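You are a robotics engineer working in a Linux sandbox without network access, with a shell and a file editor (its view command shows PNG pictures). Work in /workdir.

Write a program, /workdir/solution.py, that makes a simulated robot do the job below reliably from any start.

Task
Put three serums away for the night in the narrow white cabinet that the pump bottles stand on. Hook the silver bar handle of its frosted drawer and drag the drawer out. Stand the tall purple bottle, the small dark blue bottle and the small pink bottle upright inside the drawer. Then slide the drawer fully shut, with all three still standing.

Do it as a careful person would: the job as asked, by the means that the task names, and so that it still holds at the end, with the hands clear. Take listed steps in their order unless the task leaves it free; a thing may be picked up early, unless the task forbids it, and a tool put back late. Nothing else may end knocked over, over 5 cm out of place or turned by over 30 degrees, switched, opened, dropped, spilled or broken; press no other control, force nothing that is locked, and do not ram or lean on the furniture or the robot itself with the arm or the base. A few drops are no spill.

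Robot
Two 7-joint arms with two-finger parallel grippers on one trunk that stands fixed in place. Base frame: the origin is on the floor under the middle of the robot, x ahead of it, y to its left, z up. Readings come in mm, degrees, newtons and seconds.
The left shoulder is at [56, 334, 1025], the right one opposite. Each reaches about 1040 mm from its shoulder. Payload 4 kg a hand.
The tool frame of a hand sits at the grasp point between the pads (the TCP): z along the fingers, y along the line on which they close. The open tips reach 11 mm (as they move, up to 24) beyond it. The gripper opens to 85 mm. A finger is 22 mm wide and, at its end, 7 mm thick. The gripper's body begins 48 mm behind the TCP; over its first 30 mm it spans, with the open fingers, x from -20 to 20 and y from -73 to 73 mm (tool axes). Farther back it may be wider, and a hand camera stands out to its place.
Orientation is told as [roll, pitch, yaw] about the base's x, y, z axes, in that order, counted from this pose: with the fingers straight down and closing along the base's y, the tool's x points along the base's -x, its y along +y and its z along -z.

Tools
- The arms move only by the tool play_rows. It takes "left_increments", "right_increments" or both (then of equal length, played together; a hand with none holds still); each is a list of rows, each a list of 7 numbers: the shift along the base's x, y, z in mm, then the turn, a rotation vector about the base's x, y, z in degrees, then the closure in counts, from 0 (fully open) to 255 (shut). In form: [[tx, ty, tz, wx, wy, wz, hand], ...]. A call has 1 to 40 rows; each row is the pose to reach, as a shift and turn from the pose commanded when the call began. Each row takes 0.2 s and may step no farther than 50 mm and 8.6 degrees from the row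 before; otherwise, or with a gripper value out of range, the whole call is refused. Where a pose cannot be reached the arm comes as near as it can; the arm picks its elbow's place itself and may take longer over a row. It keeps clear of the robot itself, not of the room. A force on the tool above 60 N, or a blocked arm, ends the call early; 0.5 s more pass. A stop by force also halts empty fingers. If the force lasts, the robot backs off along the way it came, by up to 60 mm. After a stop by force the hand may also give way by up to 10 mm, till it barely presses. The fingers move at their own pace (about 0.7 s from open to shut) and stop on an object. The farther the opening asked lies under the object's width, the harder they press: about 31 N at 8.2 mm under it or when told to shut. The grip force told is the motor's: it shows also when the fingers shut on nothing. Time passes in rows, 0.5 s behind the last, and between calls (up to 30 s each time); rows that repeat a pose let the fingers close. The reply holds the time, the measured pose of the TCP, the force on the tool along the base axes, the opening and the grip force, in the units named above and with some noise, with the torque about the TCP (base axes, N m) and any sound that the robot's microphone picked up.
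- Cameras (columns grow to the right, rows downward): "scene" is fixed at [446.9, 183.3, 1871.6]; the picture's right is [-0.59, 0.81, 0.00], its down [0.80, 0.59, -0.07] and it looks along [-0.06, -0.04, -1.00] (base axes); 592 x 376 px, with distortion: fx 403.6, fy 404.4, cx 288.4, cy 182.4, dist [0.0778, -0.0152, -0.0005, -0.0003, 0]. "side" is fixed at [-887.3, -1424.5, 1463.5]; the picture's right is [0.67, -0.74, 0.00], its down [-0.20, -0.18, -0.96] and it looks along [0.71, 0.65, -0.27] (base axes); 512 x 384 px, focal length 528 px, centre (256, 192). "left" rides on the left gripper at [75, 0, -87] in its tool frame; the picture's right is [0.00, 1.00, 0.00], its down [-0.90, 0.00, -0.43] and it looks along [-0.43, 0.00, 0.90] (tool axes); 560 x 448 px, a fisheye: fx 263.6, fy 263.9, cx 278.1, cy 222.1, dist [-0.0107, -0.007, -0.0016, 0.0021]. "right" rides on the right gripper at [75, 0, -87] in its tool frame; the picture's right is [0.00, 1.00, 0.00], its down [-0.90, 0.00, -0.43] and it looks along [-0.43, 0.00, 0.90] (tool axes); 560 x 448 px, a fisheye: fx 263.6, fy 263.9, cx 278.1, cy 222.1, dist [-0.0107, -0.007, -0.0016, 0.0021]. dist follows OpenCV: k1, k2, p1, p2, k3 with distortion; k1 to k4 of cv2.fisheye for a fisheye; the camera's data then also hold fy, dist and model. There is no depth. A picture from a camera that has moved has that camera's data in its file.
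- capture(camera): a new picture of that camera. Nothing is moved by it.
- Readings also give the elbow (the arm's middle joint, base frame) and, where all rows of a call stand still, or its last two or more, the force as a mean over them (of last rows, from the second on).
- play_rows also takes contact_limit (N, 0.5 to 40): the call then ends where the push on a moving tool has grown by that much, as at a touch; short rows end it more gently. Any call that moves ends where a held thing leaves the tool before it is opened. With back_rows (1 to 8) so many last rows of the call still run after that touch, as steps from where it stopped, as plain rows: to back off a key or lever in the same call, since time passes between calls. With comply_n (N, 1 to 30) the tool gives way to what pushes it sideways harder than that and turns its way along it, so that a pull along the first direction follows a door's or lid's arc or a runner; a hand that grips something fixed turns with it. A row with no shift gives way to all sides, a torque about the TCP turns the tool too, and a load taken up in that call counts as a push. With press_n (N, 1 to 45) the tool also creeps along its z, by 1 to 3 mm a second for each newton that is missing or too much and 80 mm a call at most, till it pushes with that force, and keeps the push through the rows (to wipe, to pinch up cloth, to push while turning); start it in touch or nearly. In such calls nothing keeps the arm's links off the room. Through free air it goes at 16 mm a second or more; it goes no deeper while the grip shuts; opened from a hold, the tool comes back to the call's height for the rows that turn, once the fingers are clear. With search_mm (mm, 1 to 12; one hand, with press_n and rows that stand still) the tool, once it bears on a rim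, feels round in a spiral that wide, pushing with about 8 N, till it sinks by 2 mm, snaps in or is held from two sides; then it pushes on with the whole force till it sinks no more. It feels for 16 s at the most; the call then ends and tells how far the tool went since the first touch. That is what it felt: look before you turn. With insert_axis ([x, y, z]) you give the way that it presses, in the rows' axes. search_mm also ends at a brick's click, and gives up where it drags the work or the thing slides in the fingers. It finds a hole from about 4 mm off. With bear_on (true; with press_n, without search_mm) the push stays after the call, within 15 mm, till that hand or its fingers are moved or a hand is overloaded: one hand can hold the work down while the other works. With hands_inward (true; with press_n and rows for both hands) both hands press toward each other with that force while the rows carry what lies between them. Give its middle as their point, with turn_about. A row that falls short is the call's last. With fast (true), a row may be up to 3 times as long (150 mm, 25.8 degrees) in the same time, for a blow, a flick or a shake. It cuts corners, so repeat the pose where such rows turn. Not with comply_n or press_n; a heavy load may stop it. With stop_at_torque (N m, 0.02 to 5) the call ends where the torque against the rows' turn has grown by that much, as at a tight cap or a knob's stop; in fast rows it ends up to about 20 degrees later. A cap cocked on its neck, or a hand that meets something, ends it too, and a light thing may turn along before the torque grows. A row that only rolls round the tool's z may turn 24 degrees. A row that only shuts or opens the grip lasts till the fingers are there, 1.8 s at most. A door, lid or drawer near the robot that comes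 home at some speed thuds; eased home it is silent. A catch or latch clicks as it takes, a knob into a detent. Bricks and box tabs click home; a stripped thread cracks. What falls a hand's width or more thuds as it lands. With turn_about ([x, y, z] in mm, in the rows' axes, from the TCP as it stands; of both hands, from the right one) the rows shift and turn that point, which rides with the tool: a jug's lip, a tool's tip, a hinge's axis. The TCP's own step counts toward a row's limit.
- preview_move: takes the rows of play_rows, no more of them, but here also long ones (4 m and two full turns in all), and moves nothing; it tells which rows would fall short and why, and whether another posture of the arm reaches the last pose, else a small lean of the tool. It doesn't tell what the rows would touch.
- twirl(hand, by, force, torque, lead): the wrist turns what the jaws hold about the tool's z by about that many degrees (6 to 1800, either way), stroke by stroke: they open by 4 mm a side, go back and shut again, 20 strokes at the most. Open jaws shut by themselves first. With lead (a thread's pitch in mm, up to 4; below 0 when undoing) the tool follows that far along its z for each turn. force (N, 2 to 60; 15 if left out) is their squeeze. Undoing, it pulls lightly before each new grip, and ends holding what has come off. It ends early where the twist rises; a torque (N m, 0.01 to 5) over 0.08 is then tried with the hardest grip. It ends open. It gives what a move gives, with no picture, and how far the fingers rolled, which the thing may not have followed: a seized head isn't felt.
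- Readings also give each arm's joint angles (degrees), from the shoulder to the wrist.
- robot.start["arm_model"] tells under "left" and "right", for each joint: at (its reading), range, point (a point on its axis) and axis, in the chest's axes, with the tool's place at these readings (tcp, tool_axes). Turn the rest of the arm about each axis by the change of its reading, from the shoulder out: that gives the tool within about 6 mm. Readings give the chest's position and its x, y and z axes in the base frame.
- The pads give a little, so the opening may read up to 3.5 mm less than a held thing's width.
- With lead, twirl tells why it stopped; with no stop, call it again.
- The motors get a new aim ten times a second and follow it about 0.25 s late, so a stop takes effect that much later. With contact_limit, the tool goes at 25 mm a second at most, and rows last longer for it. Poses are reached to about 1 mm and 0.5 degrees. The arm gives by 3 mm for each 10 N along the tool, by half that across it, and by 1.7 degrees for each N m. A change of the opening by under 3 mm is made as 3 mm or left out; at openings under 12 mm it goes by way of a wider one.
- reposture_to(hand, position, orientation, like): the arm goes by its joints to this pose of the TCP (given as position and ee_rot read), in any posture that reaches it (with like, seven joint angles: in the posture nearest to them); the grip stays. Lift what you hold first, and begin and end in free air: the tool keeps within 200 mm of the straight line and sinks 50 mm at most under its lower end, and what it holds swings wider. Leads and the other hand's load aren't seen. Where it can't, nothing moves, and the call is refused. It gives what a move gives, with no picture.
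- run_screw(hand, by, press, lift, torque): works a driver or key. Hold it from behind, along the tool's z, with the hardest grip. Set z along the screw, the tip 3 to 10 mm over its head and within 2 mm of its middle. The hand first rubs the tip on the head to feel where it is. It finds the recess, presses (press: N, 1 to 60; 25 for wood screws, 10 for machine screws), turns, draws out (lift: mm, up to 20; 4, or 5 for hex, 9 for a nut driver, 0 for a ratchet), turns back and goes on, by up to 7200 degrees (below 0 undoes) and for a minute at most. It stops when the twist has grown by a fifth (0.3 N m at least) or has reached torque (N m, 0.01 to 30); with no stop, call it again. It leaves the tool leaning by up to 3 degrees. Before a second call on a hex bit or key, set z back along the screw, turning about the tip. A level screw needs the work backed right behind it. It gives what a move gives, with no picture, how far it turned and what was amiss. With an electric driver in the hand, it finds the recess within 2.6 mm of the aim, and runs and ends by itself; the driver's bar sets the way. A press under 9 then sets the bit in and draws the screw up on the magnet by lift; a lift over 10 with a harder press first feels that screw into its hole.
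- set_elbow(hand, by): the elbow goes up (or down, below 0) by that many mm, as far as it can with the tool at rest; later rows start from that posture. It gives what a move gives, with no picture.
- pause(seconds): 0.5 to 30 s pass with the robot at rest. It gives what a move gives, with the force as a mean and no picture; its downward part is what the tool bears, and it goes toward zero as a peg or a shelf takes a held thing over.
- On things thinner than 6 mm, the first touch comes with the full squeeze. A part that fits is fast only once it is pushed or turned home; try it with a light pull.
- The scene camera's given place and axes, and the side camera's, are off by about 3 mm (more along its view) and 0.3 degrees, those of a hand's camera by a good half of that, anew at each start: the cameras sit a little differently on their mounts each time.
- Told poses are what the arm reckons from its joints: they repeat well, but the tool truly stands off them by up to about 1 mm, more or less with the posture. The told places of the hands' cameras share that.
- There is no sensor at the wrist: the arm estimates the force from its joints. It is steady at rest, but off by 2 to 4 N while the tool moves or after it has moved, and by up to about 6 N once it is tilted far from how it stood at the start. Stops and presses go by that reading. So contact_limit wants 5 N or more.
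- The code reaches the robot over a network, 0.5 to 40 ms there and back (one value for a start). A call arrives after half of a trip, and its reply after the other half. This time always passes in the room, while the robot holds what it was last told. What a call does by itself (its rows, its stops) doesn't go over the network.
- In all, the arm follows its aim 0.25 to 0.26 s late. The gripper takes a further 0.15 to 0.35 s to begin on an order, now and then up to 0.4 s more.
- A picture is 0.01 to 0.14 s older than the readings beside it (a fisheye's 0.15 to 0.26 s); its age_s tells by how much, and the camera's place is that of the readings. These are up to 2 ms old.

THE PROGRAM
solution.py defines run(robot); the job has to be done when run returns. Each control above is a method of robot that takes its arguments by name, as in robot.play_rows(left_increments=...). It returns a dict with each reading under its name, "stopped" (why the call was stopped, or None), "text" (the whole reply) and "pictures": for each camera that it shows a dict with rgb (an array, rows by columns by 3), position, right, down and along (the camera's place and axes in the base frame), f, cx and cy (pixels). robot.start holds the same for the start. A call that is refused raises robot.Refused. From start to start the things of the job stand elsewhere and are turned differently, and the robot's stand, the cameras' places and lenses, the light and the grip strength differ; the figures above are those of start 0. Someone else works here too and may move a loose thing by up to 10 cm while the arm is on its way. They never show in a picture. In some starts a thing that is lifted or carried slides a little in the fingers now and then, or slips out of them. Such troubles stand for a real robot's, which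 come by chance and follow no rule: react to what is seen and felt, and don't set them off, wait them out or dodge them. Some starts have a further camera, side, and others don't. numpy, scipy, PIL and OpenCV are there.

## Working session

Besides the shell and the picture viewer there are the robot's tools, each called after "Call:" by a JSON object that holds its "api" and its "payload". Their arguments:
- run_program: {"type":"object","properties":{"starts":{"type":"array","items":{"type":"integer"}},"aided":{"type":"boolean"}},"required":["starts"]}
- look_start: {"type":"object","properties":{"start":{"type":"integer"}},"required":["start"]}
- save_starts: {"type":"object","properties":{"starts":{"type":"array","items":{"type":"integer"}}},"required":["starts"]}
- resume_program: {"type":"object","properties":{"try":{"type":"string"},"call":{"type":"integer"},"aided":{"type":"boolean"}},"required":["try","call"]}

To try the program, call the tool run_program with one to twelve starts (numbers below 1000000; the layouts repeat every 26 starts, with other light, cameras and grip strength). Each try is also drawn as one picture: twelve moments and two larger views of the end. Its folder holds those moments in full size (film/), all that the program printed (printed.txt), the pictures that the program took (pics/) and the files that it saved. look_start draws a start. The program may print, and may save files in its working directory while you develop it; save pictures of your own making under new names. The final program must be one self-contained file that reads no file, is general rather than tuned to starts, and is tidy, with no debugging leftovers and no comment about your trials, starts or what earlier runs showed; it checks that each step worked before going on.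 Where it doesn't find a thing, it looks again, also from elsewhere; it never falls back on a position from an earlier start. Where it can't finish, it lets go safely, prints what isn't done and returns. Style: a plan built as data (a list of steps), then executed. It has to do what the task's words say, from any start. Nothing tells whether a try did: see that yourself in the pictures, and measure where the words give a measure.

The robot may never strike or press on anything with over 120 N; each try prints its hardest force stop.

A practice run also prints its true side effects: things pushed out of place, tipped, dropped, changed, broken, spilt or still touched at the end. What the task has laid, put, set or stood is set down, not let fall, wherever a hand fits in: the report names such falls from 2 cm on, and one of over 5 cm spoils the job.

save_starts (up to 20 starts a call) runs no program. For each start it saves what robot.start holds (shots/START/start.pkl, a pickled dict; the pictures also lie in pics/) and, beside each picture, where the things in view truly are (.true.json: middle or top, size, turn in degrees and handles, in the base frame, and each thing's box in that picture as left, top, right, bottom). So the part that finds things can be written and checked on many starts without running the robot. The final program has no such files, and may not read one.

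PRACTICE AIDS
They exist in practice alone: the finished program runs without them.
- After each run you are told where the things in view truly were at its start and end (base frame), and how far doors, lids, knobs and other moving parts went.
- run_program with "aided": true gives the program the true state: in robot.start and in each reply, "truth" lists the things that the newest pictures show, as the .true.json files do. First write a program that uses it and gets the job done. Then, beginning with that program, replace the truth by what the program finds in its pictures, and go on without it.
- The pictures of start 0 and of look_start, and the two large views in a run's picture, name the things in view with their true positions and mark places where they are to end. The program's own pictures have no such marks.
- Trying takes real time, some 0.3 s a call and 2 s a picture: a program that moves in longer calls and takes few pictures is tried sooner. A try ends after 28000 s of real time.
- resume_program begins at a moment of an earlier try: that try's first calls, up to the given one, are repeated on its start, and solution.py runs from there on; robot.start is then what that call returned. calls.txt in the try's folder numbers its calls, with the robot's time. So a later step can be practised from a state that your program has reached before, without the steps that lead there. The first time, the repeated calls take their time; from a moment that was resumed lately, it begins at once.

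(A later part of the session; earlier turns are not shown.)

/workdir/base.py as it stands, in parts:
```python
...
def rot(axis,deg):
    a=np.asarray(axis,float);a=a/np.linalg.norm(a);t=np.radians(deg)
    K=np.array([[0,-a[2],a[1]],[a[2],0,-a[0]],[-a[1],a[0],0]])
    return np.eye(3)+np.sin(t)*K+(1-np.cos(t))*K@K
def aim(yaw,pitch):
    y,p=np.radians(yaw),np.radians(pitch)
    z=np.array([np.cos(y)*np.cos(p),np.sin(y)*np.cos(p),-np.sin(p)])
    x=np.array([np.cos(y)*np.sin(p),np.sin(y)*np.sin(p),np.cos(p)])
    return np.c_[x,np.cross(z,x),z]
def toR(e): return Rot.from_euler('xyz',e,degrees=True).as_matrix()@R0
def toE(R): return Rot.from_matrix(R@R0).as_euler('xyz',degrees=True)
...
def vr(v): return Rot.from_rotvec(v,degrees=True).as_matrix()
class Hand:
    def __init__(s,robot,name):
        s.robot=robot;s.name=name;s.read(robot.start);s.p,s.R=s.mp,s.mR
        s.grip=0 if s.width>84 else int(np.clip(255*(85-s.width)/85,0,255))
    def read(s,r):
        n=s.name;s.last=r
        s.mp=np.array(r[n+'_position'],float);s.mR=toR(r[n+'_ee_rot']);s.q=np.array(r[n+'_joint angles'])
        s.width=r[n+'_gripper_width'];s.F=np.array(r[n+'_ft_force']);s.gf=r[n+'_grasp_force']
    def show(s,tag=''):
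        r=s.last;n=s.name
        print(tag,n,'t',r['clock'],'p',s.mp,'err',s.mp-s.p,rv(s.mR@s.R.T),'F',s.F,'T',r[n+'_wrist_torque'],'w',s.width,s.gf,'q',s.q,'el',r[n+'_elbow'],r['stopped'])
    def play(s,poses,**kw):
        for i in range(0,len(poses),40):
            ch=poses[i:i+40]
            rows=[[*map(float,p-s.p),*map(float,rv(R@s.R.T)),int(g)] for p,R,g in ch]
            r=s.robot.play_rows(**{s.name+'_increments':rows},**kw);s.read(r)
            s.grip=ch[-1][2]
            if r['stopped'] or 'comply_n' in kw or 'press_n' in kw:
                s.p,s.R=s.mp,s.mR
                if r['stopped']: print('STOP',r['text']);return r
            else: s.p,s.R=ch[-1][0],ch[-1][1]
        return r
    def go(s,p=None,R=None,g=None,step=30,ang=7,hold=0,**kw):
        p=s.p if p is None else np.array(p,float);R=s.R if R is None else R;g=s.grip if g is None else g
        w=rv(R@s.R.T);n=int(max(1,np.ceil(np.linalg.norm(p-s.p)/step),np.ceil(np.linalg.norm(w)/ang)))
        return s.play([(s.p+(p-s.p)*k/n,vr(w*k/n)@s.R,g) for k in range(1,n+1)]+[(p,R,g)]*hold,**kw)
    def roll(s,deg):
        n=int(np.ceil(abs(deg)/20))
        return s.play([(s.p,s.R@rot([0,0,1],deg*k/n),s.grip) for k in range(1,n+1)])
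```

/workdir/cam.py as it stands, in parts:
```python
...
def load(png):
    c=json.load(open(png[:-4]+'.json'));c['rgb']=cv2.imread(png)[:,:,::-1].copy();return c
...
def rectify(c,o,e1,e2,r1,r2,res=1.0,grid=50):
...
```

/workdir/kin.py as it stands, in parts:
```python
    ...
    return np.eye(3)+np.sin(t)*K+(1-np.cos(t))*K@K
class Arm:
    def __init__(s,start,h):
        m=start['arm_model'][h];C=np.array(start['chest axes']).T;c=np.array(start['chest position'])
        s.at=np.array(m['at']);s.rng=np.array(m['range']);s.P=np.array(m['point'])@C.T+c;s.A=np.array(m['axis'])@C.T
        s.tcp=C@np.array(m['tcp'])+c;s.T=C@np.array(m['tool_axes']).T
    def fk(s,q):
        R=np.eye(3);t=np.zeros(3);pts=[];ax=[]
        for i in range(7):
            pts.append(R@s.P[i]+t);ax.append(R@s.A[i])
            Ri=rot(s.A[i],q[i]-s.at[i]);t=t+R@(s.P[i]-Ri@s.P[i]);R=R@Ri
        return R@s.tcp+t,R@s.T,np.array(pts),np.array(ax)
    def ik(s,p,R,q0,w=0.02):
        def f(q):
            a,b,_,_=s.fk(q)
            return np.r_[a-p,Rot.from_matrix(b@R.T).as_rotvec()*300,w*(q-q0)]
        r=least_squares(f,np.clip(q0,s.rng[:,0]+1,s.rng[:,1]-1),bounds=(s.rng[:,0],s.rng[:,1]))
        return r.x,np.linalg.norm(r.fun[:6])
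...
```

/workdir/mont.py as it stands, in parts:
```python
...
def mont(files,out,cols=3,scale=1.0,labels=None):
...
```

View /workdir/tmp/b.png

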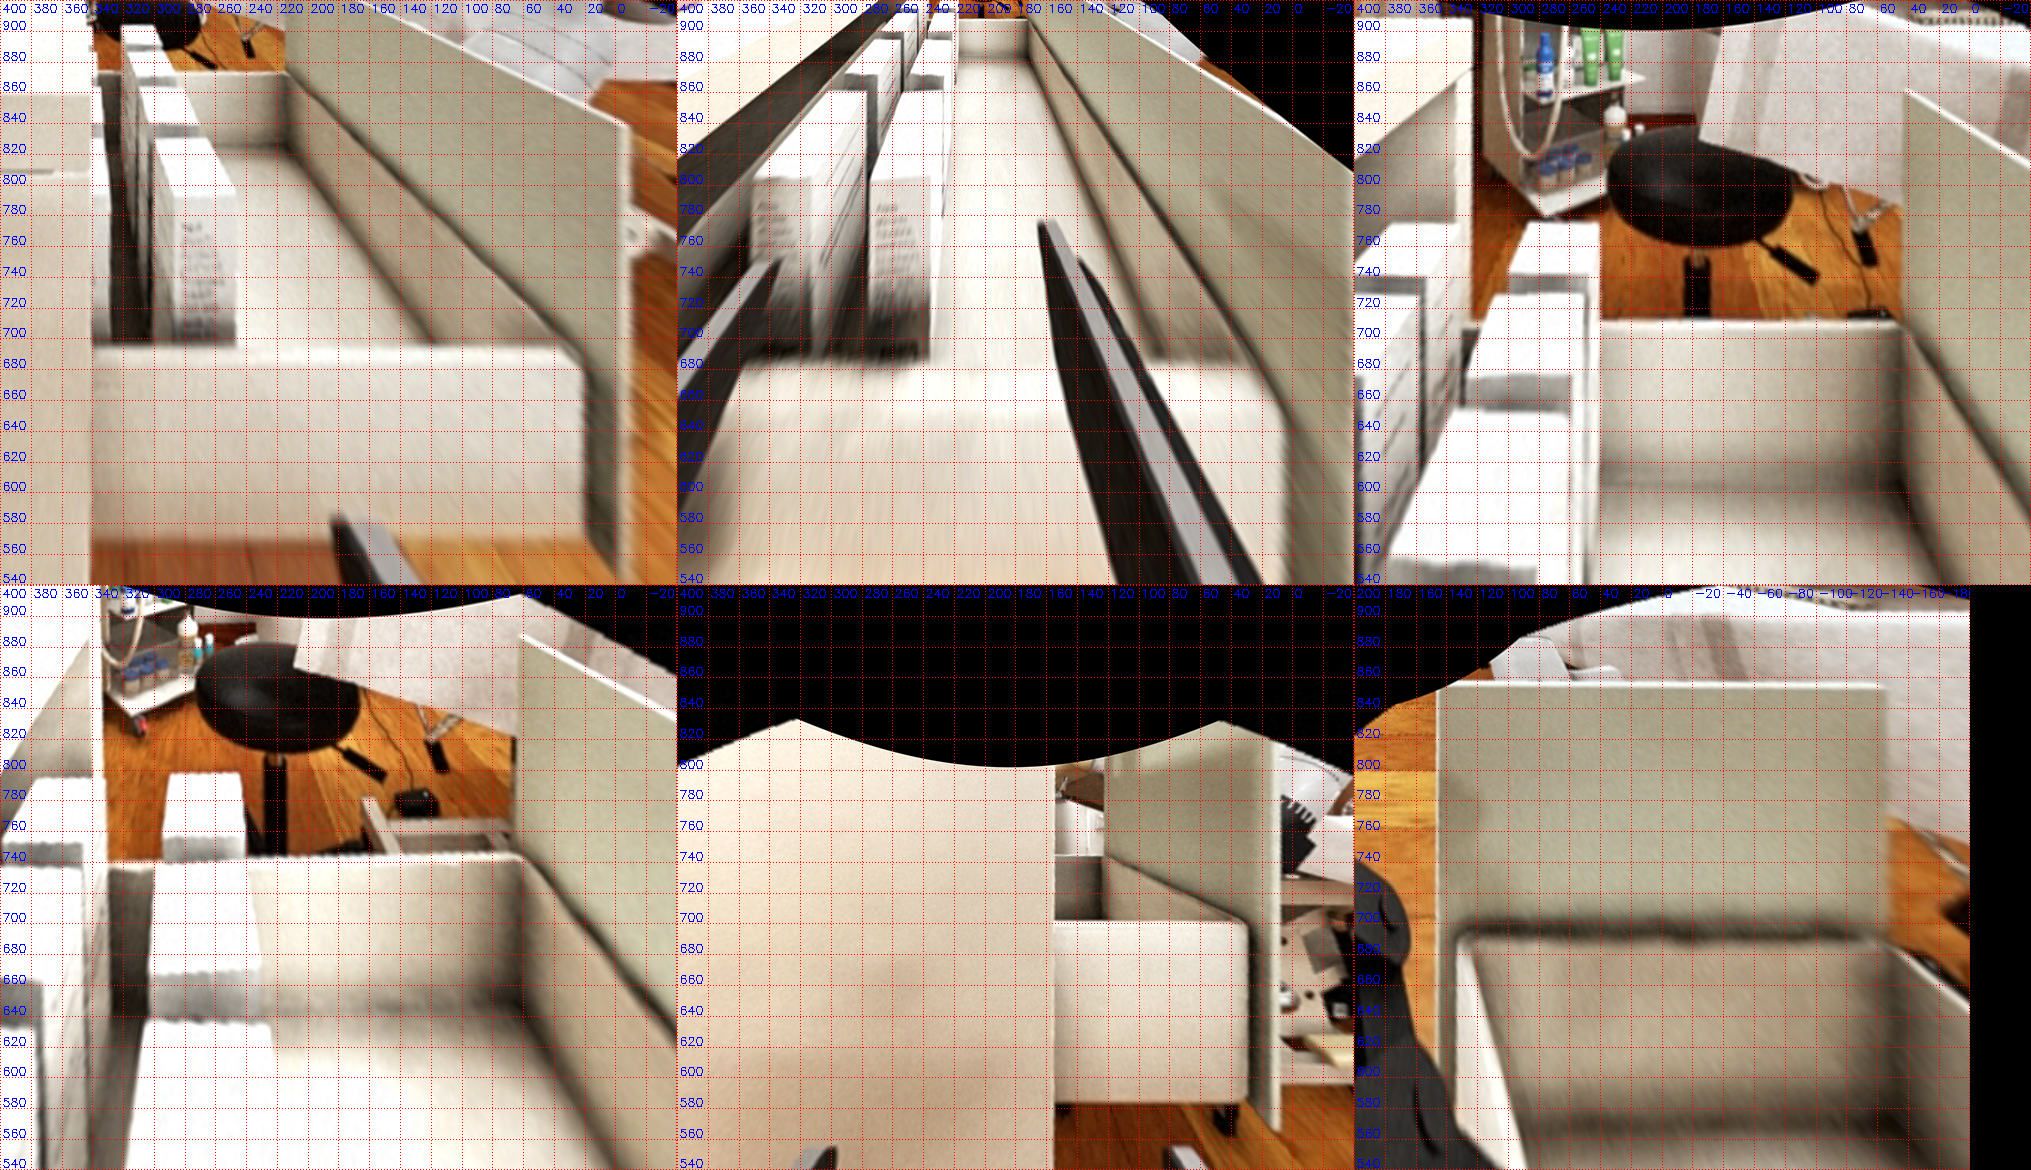

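View /workdir/tmp/a.png

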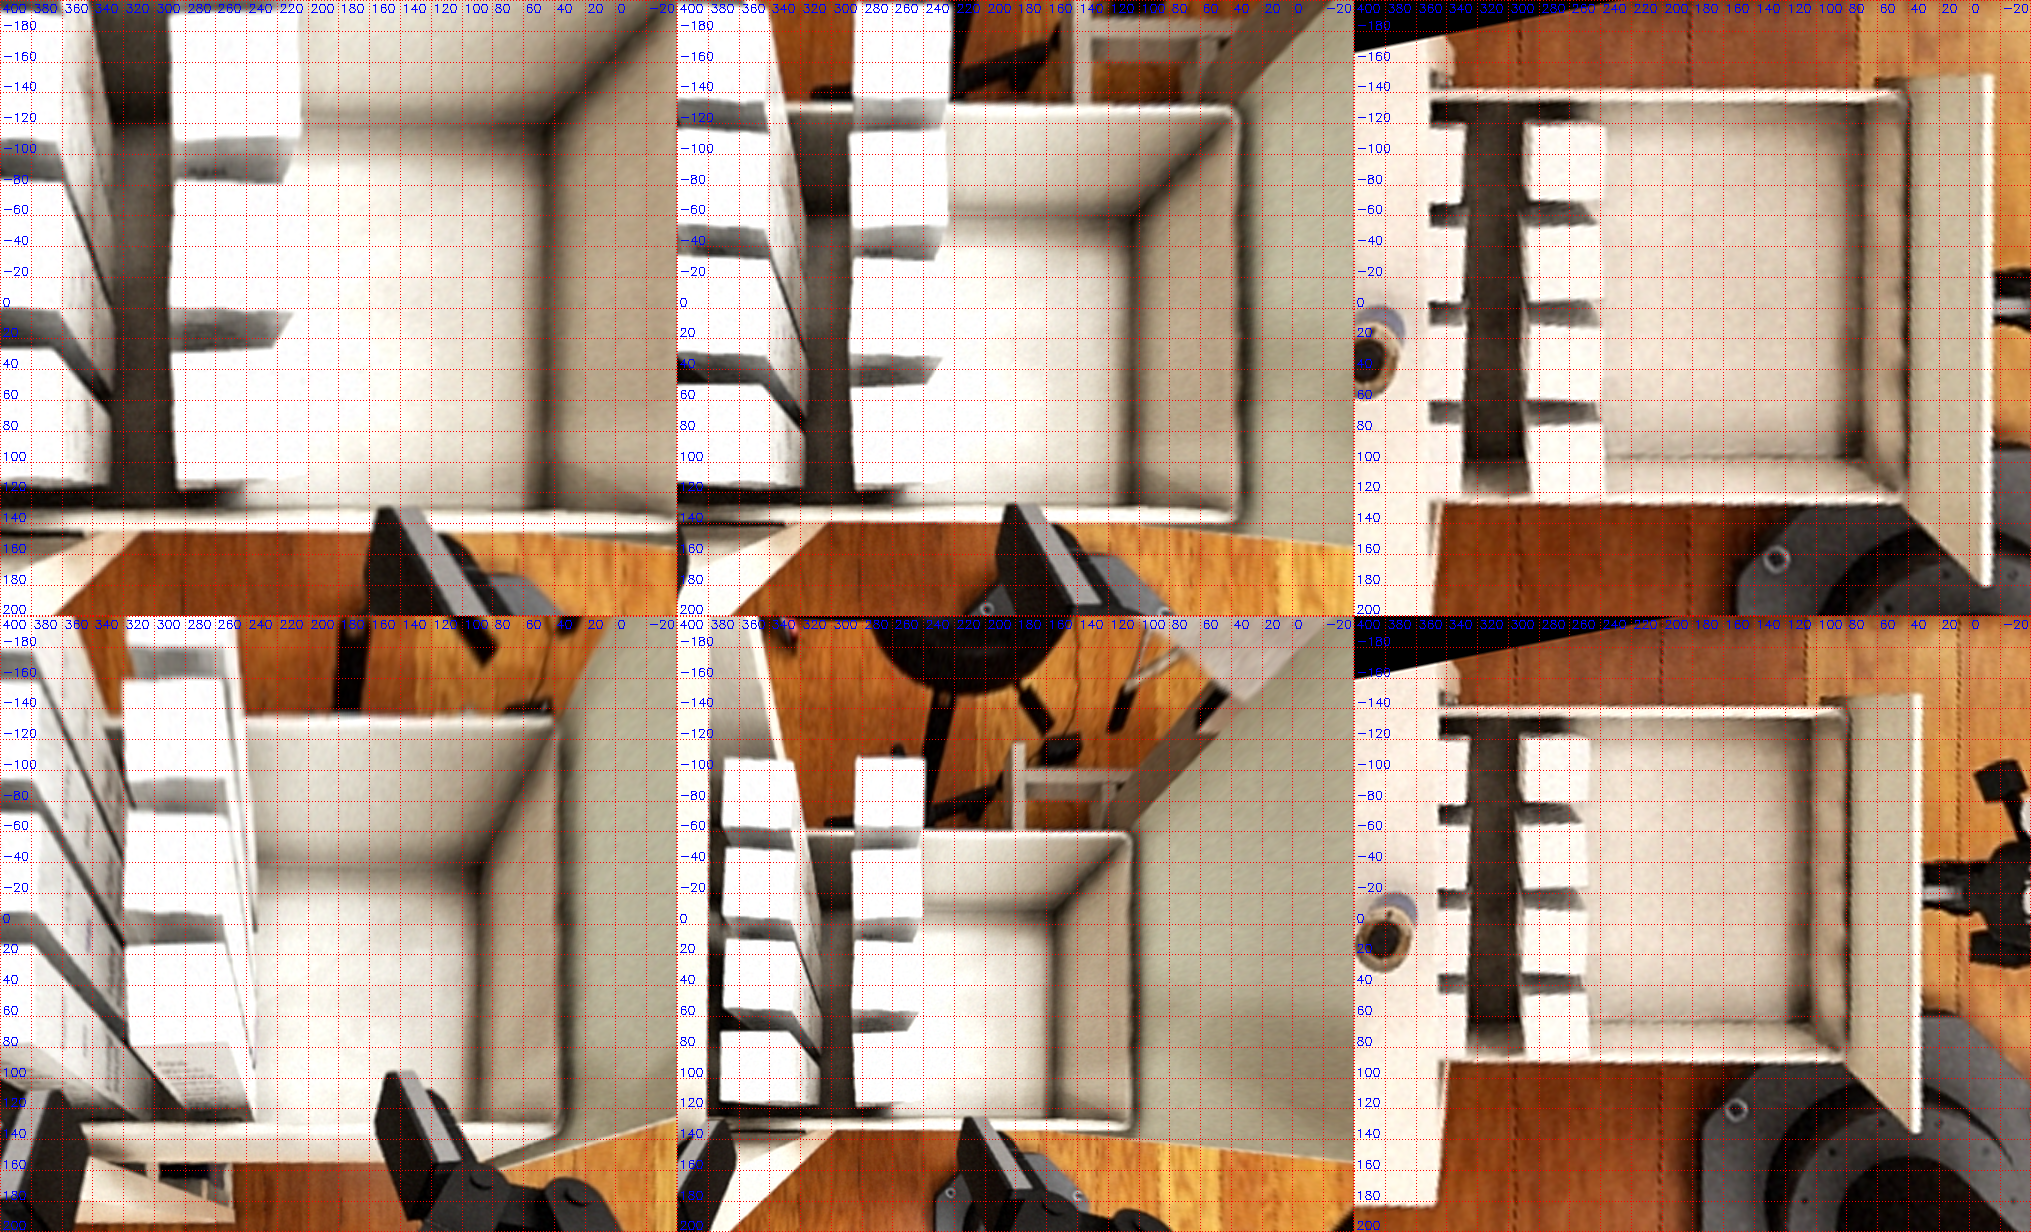

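```bash
cd /workdir; python3 - <<'E'
s=open('base.py').read()
k=open('kin.py').read()
arm=k[k.index('class Arm'):k.index('def aim')]
s=s.replace('class Hand:',arm+'class Hand:')
s=s.replace("s.robot=robot;s.name=name;","s.robot=robot;s.name=name;s.arm=Arm(robot.start,name);")
s=s.replace("""            else: s.p,s.R=ch[-1][0],ch[-1][1]
""","""            else:
                s.p,s.R=ch[-1][0],ch[-1][1]
                if np.linalg.norm(s.p-s.mp)>10: print('SHORT',r['text']);raise RuntimeError('short')
""")
s+='''    def repose(s,p,R,like):
        q,e=s.arm.ik(np.array(p,float),R,np.array(like,float));print('like',q,e)
        r=s.robot.reposture_to(hand=s.name,position=[float(x) for x in p],orientation=[float(x) for x in toE(R)],like=[float(x) for x in q]);s.read(r);s.p,s.R=np.array(p,float),R
        return r
'''
open('base.py','w').write(s)
E
cat > ex.py <<'E'
def run(robot):
    L,Rr=Hand(robot,'left'),Hand(robot,'right')
    log=[]
    def cap(c,tag=''):
        r=robot.capture(camera=c);log.append(r);print('CAP',len(log),c,tag);pickle.dump(log,open('log.pkl','wb'));return r
    r=L.repose([720,200,1250],aim(0,0),[10,30,0,100,0,-40,0]);print(r['text']);L.show()
    r=Rr.repose([600,-30,1250],aim(80,-25),[-10,40,0,100,-90,70,90]);print(r['text']);Rr.show()
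    cap('right')
    L.go(g=150,hold=3);L.show();cap('right')
    L.roll(90);L.show();cap('right')
    for g in (0,80,110,150,165,255):
        L.go(g=g,hold=3);L.show();cap('right')
    L.go(g=110,hold=3)
    L.roll(-180);L.show();cap('right')
    L.roll(45);L.show();cap('right')
    print(robot.preview_move(left_increments=[[100,0,0,0,0,0,0],[400,0,0,0,0,0,0]]))
    print(robot.pause(seconds=1)['text'])
    L.go([620,200,1250],aim(-20,20));L.show();cap('right');cap('scene');cap('side')
    r=L.set_elbow if 0 else robot.set_elbow(hand='left',by=-80);print(r['text'])
E
cat base.py ex.py > solution.py
```

```text
(no output)
```

Call:
{"api": "run_program", "payload": {"starts": [11], "aided": true}}

```text
start 11: the program crashed; ended at 8 s after 2 calls; force stops 0; side effects: none; picture: runs/006_start11/film.png
truly, at the start (base frame, mm): serum cabinet drawer middle [935.0, 207.0, 647.0], slid to 0.0 (shut 0.0, open 330.0); serum bottle middle [768.0, 238.0, 982.0], turned 114.0 degrees; serum bottle middle [818.0, 83.0, 955.0], turned -135.0 degrees; serum bottle middle [877.0, 118.0, 958.0], turned 144.0 degrees; serum bottle cap middle [768.0, 238.0, 1051.0], turned 114.0 degrees; serum bottle cap middle [818.0, 83.0, 1000.0], turned -135.0 degrees
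truly, at the end (base frame, mm): serum cabinet drawer middle [935.0, 207.0, 647.0], slid to 0.0 (shut 0.0, open 330.0); serum bottle middle [768.0, 238.0, 982.0], turned 114.0 degrees; serum bottle middle [818.0, 83.0, 955.0], turned -135.0 degrees; serum bottle middle [877.0, 118.0, 958.0], turned 144.0 degrees; serum bottle cap middle [768.0, 238.0, 1051.0], turned 114.0 degrees; serum bottle cap middle [853.0, 256.0, 1016.0], turned -53.0 degrees; serum bottle cap middle [818.0, 83.0, 1000.0], turned -135.0 degrees; cleanser bottle cap middle [941.0, 330.0, 1053.0], turned -41.0 degrees; serum bottle middle [857.0, 177.0, 959.0], turned -55.0 degrees; serum bottle middle [853.0, 256.0, 963.0], turned -53.0 degrees; serum bottle middle [915.0, 205.0, 965.0], turned -57.0 degrees; serum bottle middle [967.0, 236.0, 986.0], turned -53.0 degrees; serum bottle middle [945.0, 159.0, 966.0], turned -41.0 degrees; cleanser bottle middle [941.0, 330.0, 984.0], turned -41.0 degrees; toner bottle middle [1003.0, 272.0, 986.0], turned -40.0 degrees; toner bottle middle [1014.0, 180.0, 986.0], turned -50.0 degrees
truly, parts that move: serum cabinet drawer slides from 0 (shut) to 330 (open) mm: 0 at the start, 0 to 0 on the way, 0 at the end
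like [ 23.4  15.9   4.1 109.  -32.  -39.   24.8] 0.013886762845676942
solution.py:77: UserWarning: Gimbal lock detected. Setting third angle to zero since it is not possible to uniquely determine all angles.
  r=L.repose([720,200,1250],aim(0,0),[10,30,0,100,0,-40,0]);print(r['text']);L.show()
clock: 7.5
left_position: [719.6, 199.5, 1249.5]
left_ee_rot: [-98.0, 89.9, 81.9]
left_ft_force: [4.8, 1.5, -0.3]
left_wrist_torque: [-0.51, -0.2, -0.43]
left_gripper_width: 85.2
left_grasp_force: 0.1
left_joint angles: [22.4, 15.9, 2.7, 109.1, -32.1, -39.3, 25.4]
left_elbow: [169.0, 290.9, 1429.1]
right_position: [443.4, -122.1, 1123.6]
right_ee_rot: [0.0, -0.1, 0.1]
right_ft_force: [-0.2, -0.3, 0.2]
right_wrist_torque: [0.04, -0.11, 0.0]
right_gripper_width: 85.2
right_grasp_force: 0.0
right_joint angles: [12.7, 18.4, -23.4, 71.6, 7.3, 91.3, 145.3]
right_elbow: [189.0, -307.1, 1425.0]
chest position: [-0.0, 0.1, 1024.9]
chest axes: [[1.0, 0.0, 0.0], [0.0, 1.0, 0.0], [0.0, 0.0, 1.0]]
 left t 7.5 p [ 719.6  199.5 1249.5] err [-0.4 -0.5 -0.5] [ 0.1 -0.  -0.1] F [ 4.8  1.5 -0.3] T [-0.51, -0.2, -0.43] w 85.2 0.1 q [ 22.4  15.9   2.7 109.1 -32.1 -39.3  25.4] el [169.0, 290.9, 1429.1] None
like [  -5.4   41.4  -12.7   95.1 -111.2   93.   139.5] 0.007721096277304651
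Traceback (most recent call last):
  File "solution.py", line 78, in run
    r=Rr.repose([600,-30,1250],aim(80,-25),[-10,40,0,100,-90,70,90]);print(r['text']);Rr.show()
  File "solution.py", line 70, in repose
    r=s.robot.reposture_to(hand=s.name,position=[float(x) for x in p],orientation=[float(x) for x in toE(R)],like=[float(x) for x in q]);s.read(r);s.p,s.R=np.array(p,float),R
Refused: it found no way there; nothing moved
```

```bash
cd /workdir; python3 - <<'E'
s=open('ex.py').read()
a=s.index("    r=L.repose");b=s.index("    cap('right')")
s=s[:a]+"""    r=L.repose([720,260,1250],aim(0,0),[10,30,0,100,0,-40,0]);L.show()
    r=Rr.repose([600,-200,1250],aim(20,20),[10,30,0,100,0,-40,0]);Rr.show()
    Rr.go([600,-60,1200],aim(80,-25));Rr.show()
"""+s[b:]
s=s.replace("[620,200,1250]","[620,260,1250]")
open('ex.py','w').write(s)
E
cat base.py ex.py > solution.py
```

```text
(no output)
```

Call:
{"api": "run_program", "payload": {"starts": [11], "aided": true}}

```text
start 11: the program ran to its end; ended at 54 s after 32 calls; force stops 0; side effects: none; picture: runs/007_start11/film.png
truly, at the start (base frame, mm): serum cabinet drawer middle [935.0, 207.0, 647.0], slid to 0.0 (shut 0.0, open 330.0); serum bottle middle [768.0, 238.0, 982.0], turned 114.0 degrees; serum bottle middle [818.0, 83.0, 955.0], turned -135.0 degrees; serum bottle middle [877.0, 118.0, 958.0], turned 144.0 degrees; serum bottle cap middle [768.0, 238.0, 1051.0], turned 114.0 degrees; serum bottle cap middle [818.0, 83.0, 1000.0], turned -135.0 degrees
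truly, at the end (base frame, mm): serum cabinet drawer middle [935.0, 207.0, 647.0], slid to 0.0 (shut 0.0, open 330.0); serum bottle middle [768.0, 238.0, 982.0], turned 114.0 degrees; serum bottle middle [818.0, 83.0, 955.0], turned -135.0 degrees; serum bottle middle [877.0, 118.0, 958.0], turned 144.0 degrees; serum bottle cap middle [768.0, 238.0, 1051.0], turned 114.0 degrees; serum bottle cap middle [818.0, 83.0, 1000.0], turned -135.0 degrees; serum bottle cap middle [853.0, 256.0, 1016.0], turned -53.0 degrees; serum bottle middle [853.0, 256.0, 963.0], turned -53.0 degrees; cleanser bottle cap middle [941.0, 330.0, 1053.0], turned -41.0 degrees; serum bottle middle [857.0, 177.0, 959.0], turned -55.0 degrees; serum bottle middle [915.0, 205.0, 965.0], turned -57.0 degrees; cleanser bottle middle [941.0, 330.0, 984.0], turned -41.0 degrees; serum bottle middle [967.0, 236.0, 986.0], turned -53.0 degrees; serum bottle middle [945.0, 159.0, 966.0], turned -41.0 degrees
truly, parts that move: serum cabinet drawer slides from 0 (shut) to 330 (open) mm: 0 at the start, 0 to 0 on the way, 0 at the end
 0, 'foot_top_z': [900.0, 1030.0]}, {'name': 'serum bottle', 'centre': [967.0, 236.0, 986.0], 'size': [37.0, 37.0, 172.0], 'yaw': -53.0, 'tilt': 0, 'foot_top_z': [900.0, 1072.0]}, {'name': 'cleanser bottle', 'centre': [941.0, 330.0, 984.0], 'size': [37.0, 37.0, 167.0], 'yaw': -41.0, 'tilt': 0, 'foot_top_z': [900.0, 1067.0]}, {'name': 'serum bottle', 'centre': [945.0, 159.0, 966.0], 'size': [30.0, 30.0, 132.0], 'yaw': -41.0, 'tilt': 0, 'foot_top_z': [900.0, 1032.0]}, {'name': 'toner bottle', 'centre': [1003.0, 272.0, 986.0], 'size': [37.0, 37.0, 172.0], 'yaw': -40.0, 'tilt': 0, 'foot_top_z': [900.0, 1072.0]}, {'name': 'serum bottle', 'centre': [979.0, 374.0, 981.0], 'size':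 [37.0, 37.0, 162.0], 'yaw': -50.0, 'tilt': 0, 'foot_top_z': [900.0, 1062.0]}], 'pictures': {}}
clock: 46.6
left_position: [719.7, 260.0, 1250.0]
left_ee_rot: [89.9, 44.8, -90.2]
left_ft_force: [2.0, 1.8, -1.0]
left_mean force: [2.29, 1.53, -1.05]
left_wrist_torque: [-0.4, -0.3, -0.47]
left_gripper_width: 48.4
left_grasp_force: 0.0
left_joint angles: [-3.6, 15.0, -17.9, 111.2, -21.9, -38.7, -23.1]
left_elbow: [167.0, 342.0, 1432.1]
right_position: [600.0, -60.4, 1199.8]
right_ee_rot: [-179.8, 65.1, 80.2]
right_ft_force: [-0.5, -3.9, -3.0]
right_mean force: [-0.46, -4.03, -3.0]
right_wrist_torque: [0.15, -0.41, 0.01]
right_gripper_width: 85.2
right_grasp_force: 0.0
right_joint angles: [-8.4, 46.5, -11.8, 96.7, 72.6, -97.5, -35.8]
right_elbow: [360.1, -380.0, 1314.9]
chest position: [-0.0, 0.1, 1024.9]
chest axes: [[1.0, 0.0, 0.0], [0.0, 1.0, 0.0], [0.0, 0.0, 1.0]]
 left t 49.7 p [ 619.6  260.1 1250.1] err [-0.4  0.1  0.1] [0.  0.1 0.3] F [2.7 1.7 0.4] T [-0.37, 0.16, -0.53] w 48.4 0.0 q [-32.3  -1.4 -25.5 107.6 101.8 -25.6 -93.9] el [46.0, 328.1, 1445.0] None
CAP 12 right 
CAP 13 scene 
CAP 14 side 
clock: 53.9
left_position: [620.1, 260.0, 1249.7]
left_ee_rot: [0.3, 69.9, 160.5]
left_ft_force: [3.5, 3.1, 1.0]
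left_wrist_torque: [-0.41, 0.2, -0.79]
left_gripper_width: 48.4
left_grasp_force: 0.1
left_joint angles: [-115.8, -34.3, -67.2, 106.8, 79.1, -74.1, -94.2]
left_elbow: [156.9, 107.9, 1369.0]
right_position: [600.0, -60.4, 1199.8]
right_ee_rot: [-179.8, 65.1, 80.2]
right_ft_force: [-0.4, -3.9, -2.8]
right_wrist_torque: [0.15, -0.36, 0.0]
right_gripper_width: 85.2
right_grasp_force: 0.1
right_joint angles: [-8.4, 46.5, -11.8, 96.7, 72.6, -97.5, -35.8]
right_elbow: [359.9, -380.0, 1315.9]
chest position: [-0.0, 0.1, 1024.9]
chest axes: [[1.0, 0.0, 0.0], [0.0, 1.0, 0.0], [0.0, 0.0, 1.0]]
```

```bash
cd /workdir; d=runs/007_start11; grep -E "^ ?(left|right|roll|CAP)[ ]" $d/printed.txt | cut -c1-200 | grep -v CAP; grep -o "{'stopped.\{0,500\}" $d/printed.txt | head -2; cat > tmp/h.py <<'E'
import sys;sys.path.insert(0,'.')
from cam import *;from mont import mont
from base import toR
l=pickle.load(open('runs/007_start11/log.pkl','rb'))
ims=[]
for i in (0,1,3,5,6,9):
    r=l[i];c=r['pictures']['right'];p=np.array(r['left_position']);R=toR(r['left_ee_rot'])
    e=R[:,0] if abs(R[2,0])>.7 else R[:,1]
    ims.append(rectify(c,p,R[:,2],e,(-340,60),(140,-140),0.42,20))
mont(ims,'tmp/a.png',2)
E
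python3 tmp/h.py
```

```text
 left t 7.8 p [ 719.7  260.1 1250.4] err [-0.3  0.1  0.4] [0.  0.2 0.2] F [ 4.2 -0.6 -0.4] T [-0.36, -0.17, -0.16] w 85.2 0.1 q [ 15.   13.7   4.6 111.5 -18.3 -36.2  13.8] el [158.0, 308.9, 1433.1] No
 right t 21.0 p [ 599.8 -200.  1250. ] err [-0.2  0.   0. ] [-0.1 -0.1  0. ] F [ 1.3 -2.   0.4] T [0.04, -0.02, 0.51] w 85.2 0.2 q [  -5.1   -4.3  -10.4  110.6  105.4  -14.7 -101.4] el [27.0, -333.0, 
 right t 24.1 p [ 599.6  -59.8 1199.9] err [-0.4  0.2 -0.1] [-0.1  0.1  0. ] F [-0.6 -5.2 -2.2] T [-0.07, -0.4, 0.04] w 85.2 0.0 q [ -8.3  46.4 -11.9  96.8  72.6 -97.5 -35.7] el [360.2, -379.1, 1316.0
 left t 26.2 p [ 719.8  260.1 1250.4] err [-0.2  0.1  0.4] [0.  0.2 0.1] F [ 2.3 -1.1 -2.7] T [-0.44, -0.5, -0.08] w 34.8 0.0 q [ 15.   13.8   4.6 111.5 -18.4 -36.2  13.9] el [159.0, 309.1, 1433.0] No
 left t 27.9 p [ 720.1  260.  1249.6] err [ 0.1  0.  -0.4] [0.3 0.  0.1] F [ 3.5  0.  -0.4] T [-0.46, -0.2, -0.22] w 34.8 0.2 q [ 58.8  21.4  63.  113.1   4.2 -34.   67.8] el [150.0, 199.1, 1415.0] No
 left t 30.1 p [ 720.2  260.  1249.8] err [ 0.2  0.  -0.2] [0.2 0.  0.1] F [ 3.2 -0.2 -0.6] T [-0.39, -0.2, -0.14] w 84.8 0.0 q [ 58.8  21.4  63.  113.    4.1 -33.9  67.9] el [150.0, 199.1, 1415.0] No
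 left t 32.0 p [ 720.2  260.  1249.8] err [ 0.2  0.  -0.2] [0.2 0.  0.1] F [ 3.5 -0.5 -0.5] T [-0.39, -0.18, -0.11] w 58.8 0.0 q [ 58.8  21.4  63.  113.    4.1 -33.9  67.9] el [150.0, 199.1, 1415.0] N
 left t 33.8 p [ 720.2  260.  1249.8] err [ 0.2  0.  -0.2] [0.2 0.  0.1] F [ 3.4 -0.2 -0.4] T [-0.38, -0.16, -0.14] w 48.8 0.0 q [ 58.8  21.4  63.  113.    4.1 -33.9  67.9] el [150.0, 199.1, 1415.0] N
 left t 35.5 p [ 720.2  260.1 1249.8] err [ 0.2  0.1 -0.2] [0.2 0.  0.1] F [ 3.4 -0.3 -0.6] T [-0.38, -0.19, -0.14] w 34.8 0.0 q [ 58.8  21.4  63.  113.    4.1 -33.9  67.9] el [150.0, 199.1, 1415.0] N
 left t 37.1 p [ 720.2  260.1 1249.8] err [ 0.2  0.1 -0.2] [0.2 0.  0.1] F [ 3.3 -0.1 -0.7] T [-0.37, -0.21, -0.16] w 30.0 0.0 q [ 58.8  21.4  63.  113.    4.1 -33.9  67.9] el [150.0, 199.1, 1415.0] N
 left t 39.0 p [ 720.2  260.1 1249.8] err [ 0.2  0.1 -0.2] [0.2 0.  0.1] F [ 3.4 -0.3 -0.4] T [-0.39, -0.17, -0.14] w 0.0 27.0 q [ 58.8  21.4  63.  113.    4.1 -33.9  67.9] el [150.0, 199.1, 1415.0] N
 left t 43.8 p [ 719.8  260.6 1250.7] err [-0.2  0.6  0.7] [-0.4  0.2  0.2] F [ 4.6 -0.6 -1.1] T [-0.28, -0.16, -0.13] w 48.4 0.2 q [-29.8  22.4 -54.2 110.2 -30.8 -45.2 -48.3] el [191.0, 414.1, 1416.1
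 left t 45.0 p [ 719.5  259.6 1250.3] err [-0.5 -0.4  0.3] [ 0.   0.1 -0.2] F [ 2.3  1.4 -0.2] T [-0.4, -0.17, -0.43] w 48.4 0.0 q [ -3.4  15.  -17.7 111.2 -21.9 -38.6 -22.9] el [166.0, 342.1, 1432.0]
 left t 49.7 p [ 619.6  260.1 1250.1] err [-0.4  0.1  0.1] [0.  0.1 0.3] F [2.7 1.7 0.4] T [-0.37, 0.16, -0.53] w 48.4 0.0 q [-32.3  -1.4 -25.5 107.6 101.8 -25.6 -93.9] el [46.0, 328.1, 1445.0] None
{'stopped': None, 'text': 'left hand would fall short: row 2 (row 2: the arm is stretched; short by 55.0 mm and 0.0 degrees; no clear posture reaches the last pose from here)', 'left hand would fall short': 'row 2 (row 2: the arm is stretched; short by 55.0 mm and 0.0 degrees; no clear posture reaches the last pose from here)', 'truth': [{'name': 'serum cabinet drawer', 'centre': [935.0, 207.0, 647.0], 'handles': [[795.0, 67.0, 655.0]], 'moves': 'slides', 'axis': [-0.71, -0.71, 0.0], 'now': 0.0, 'shut_opTraceback (most recent call last):
  File "/workdir/tmp/h.py", line 7, in <module>
    r=l[i];c=r['pictures']['right'];p=np.array(r['left_position']);R=toR(r['left_ee_rot'])
                                               ~^^^^^^^^^^^^^^^^^
KeyError: 'left_position'
```

View /workdir/tmp/a.png

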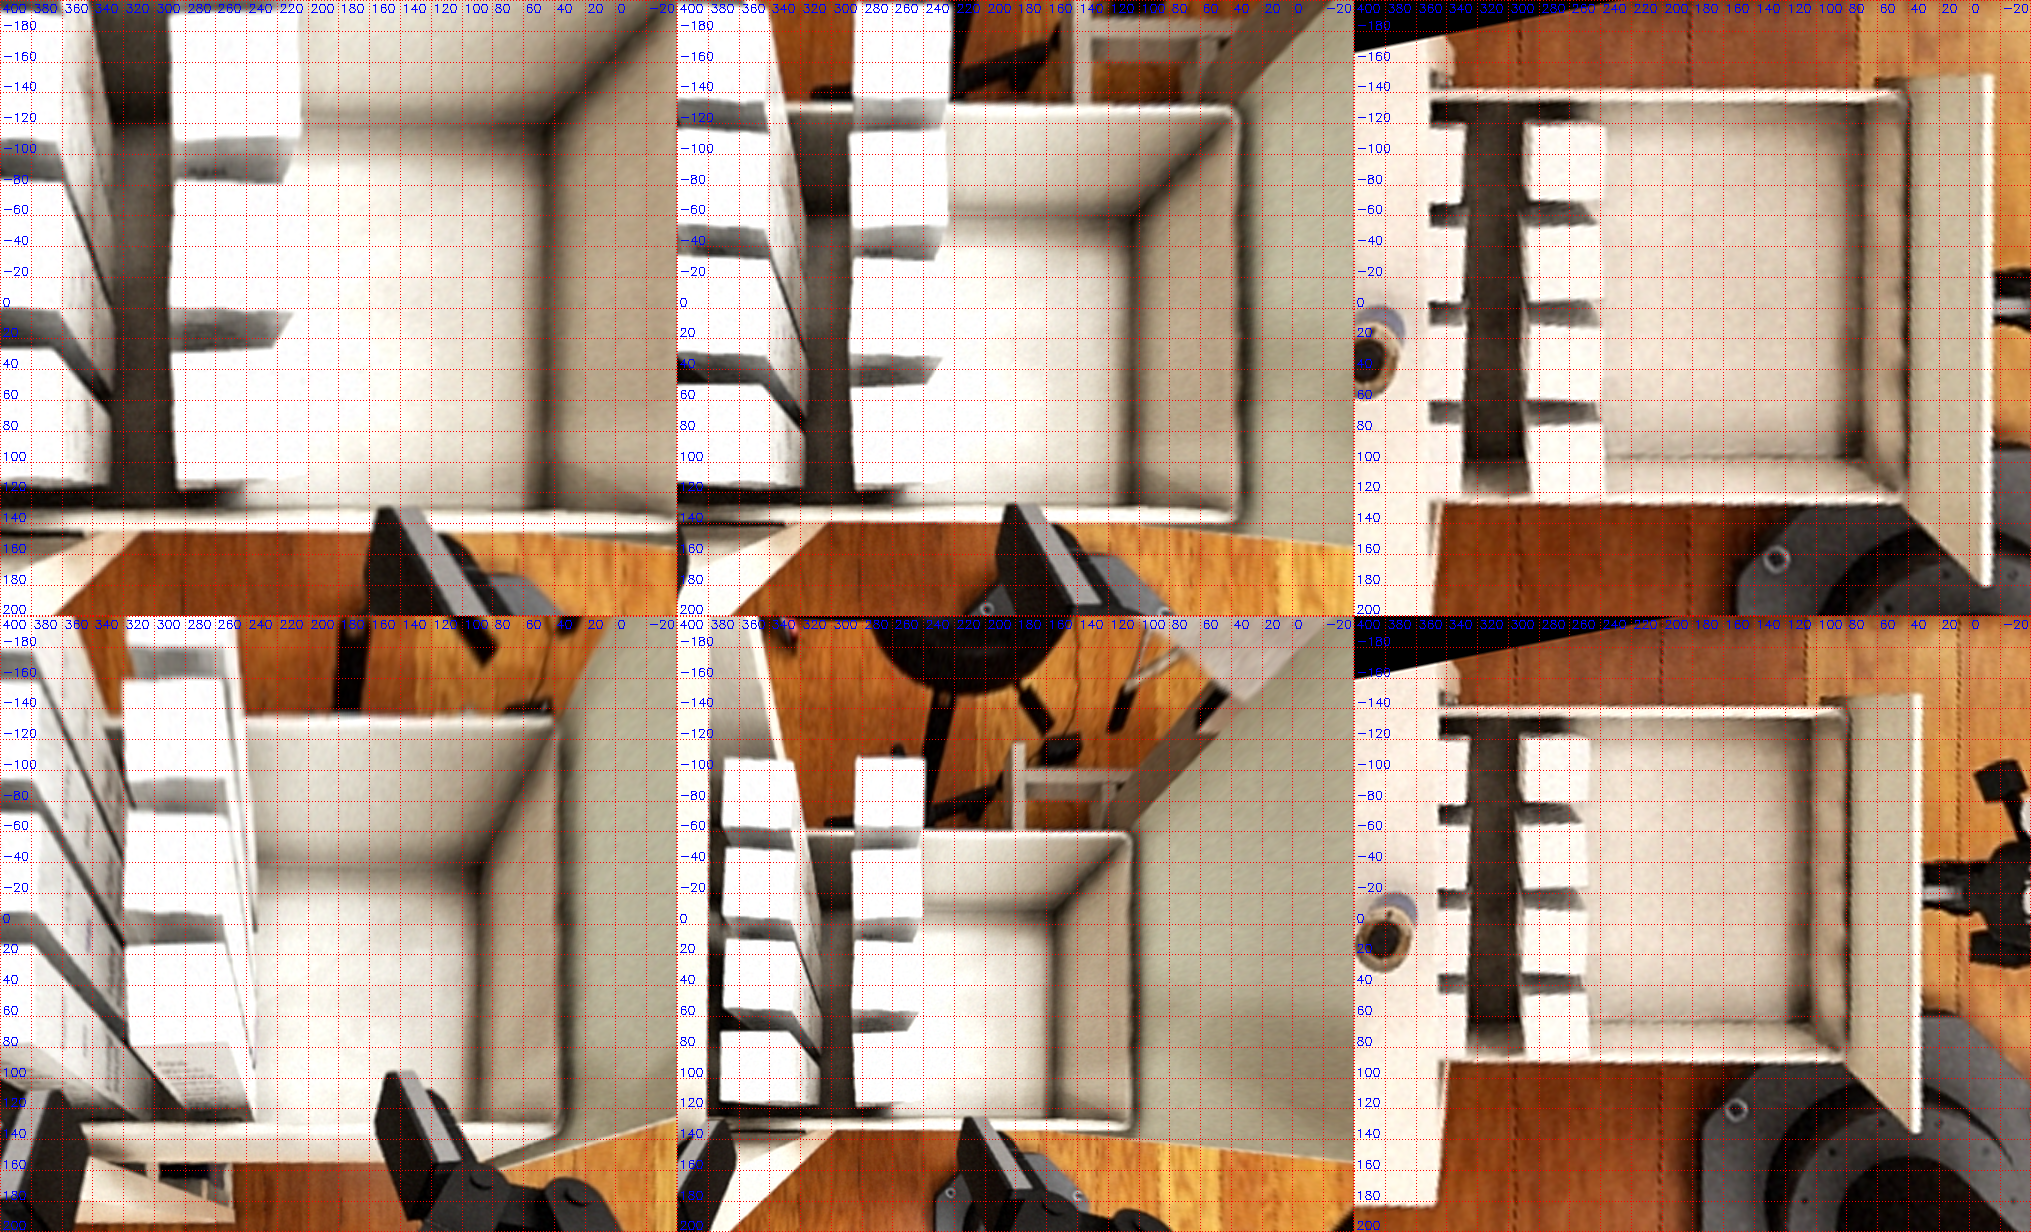

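```bash
cd /workdir; cat > tmp/h.py <<'E'
import sys;sys.path.insert(0,'.')
from cam import *;from mont import mont
from base import toR,aim,rot
l=pickle.load(open('runs/007_start11/log.pkl','rb'))
print(l[0].keys(),l[0]['text'])
ims=[]
for i,ro in ((0,0),(1,0),(3,90),(5,90),(6,90),(9,-90)):
    r=l[i];c=r['pictures']['right'];p=np.array([720,260,1250.]);R=aim(0,0)@rot([0,0,1],ro)
    e=R[:,0] if abs(R[2,0])>.7 else R[:,1]
    ims.append(rectify(c,p,R[:,2],e,(-340,60),(140,-140),0.42,20))
mont(ims,'tmp/a.png',2)
E
python3 tmp/h.py
```

```text
dict_keys(['stopped', 'text', 'taken', 'truth', 'pictures']) taken
```

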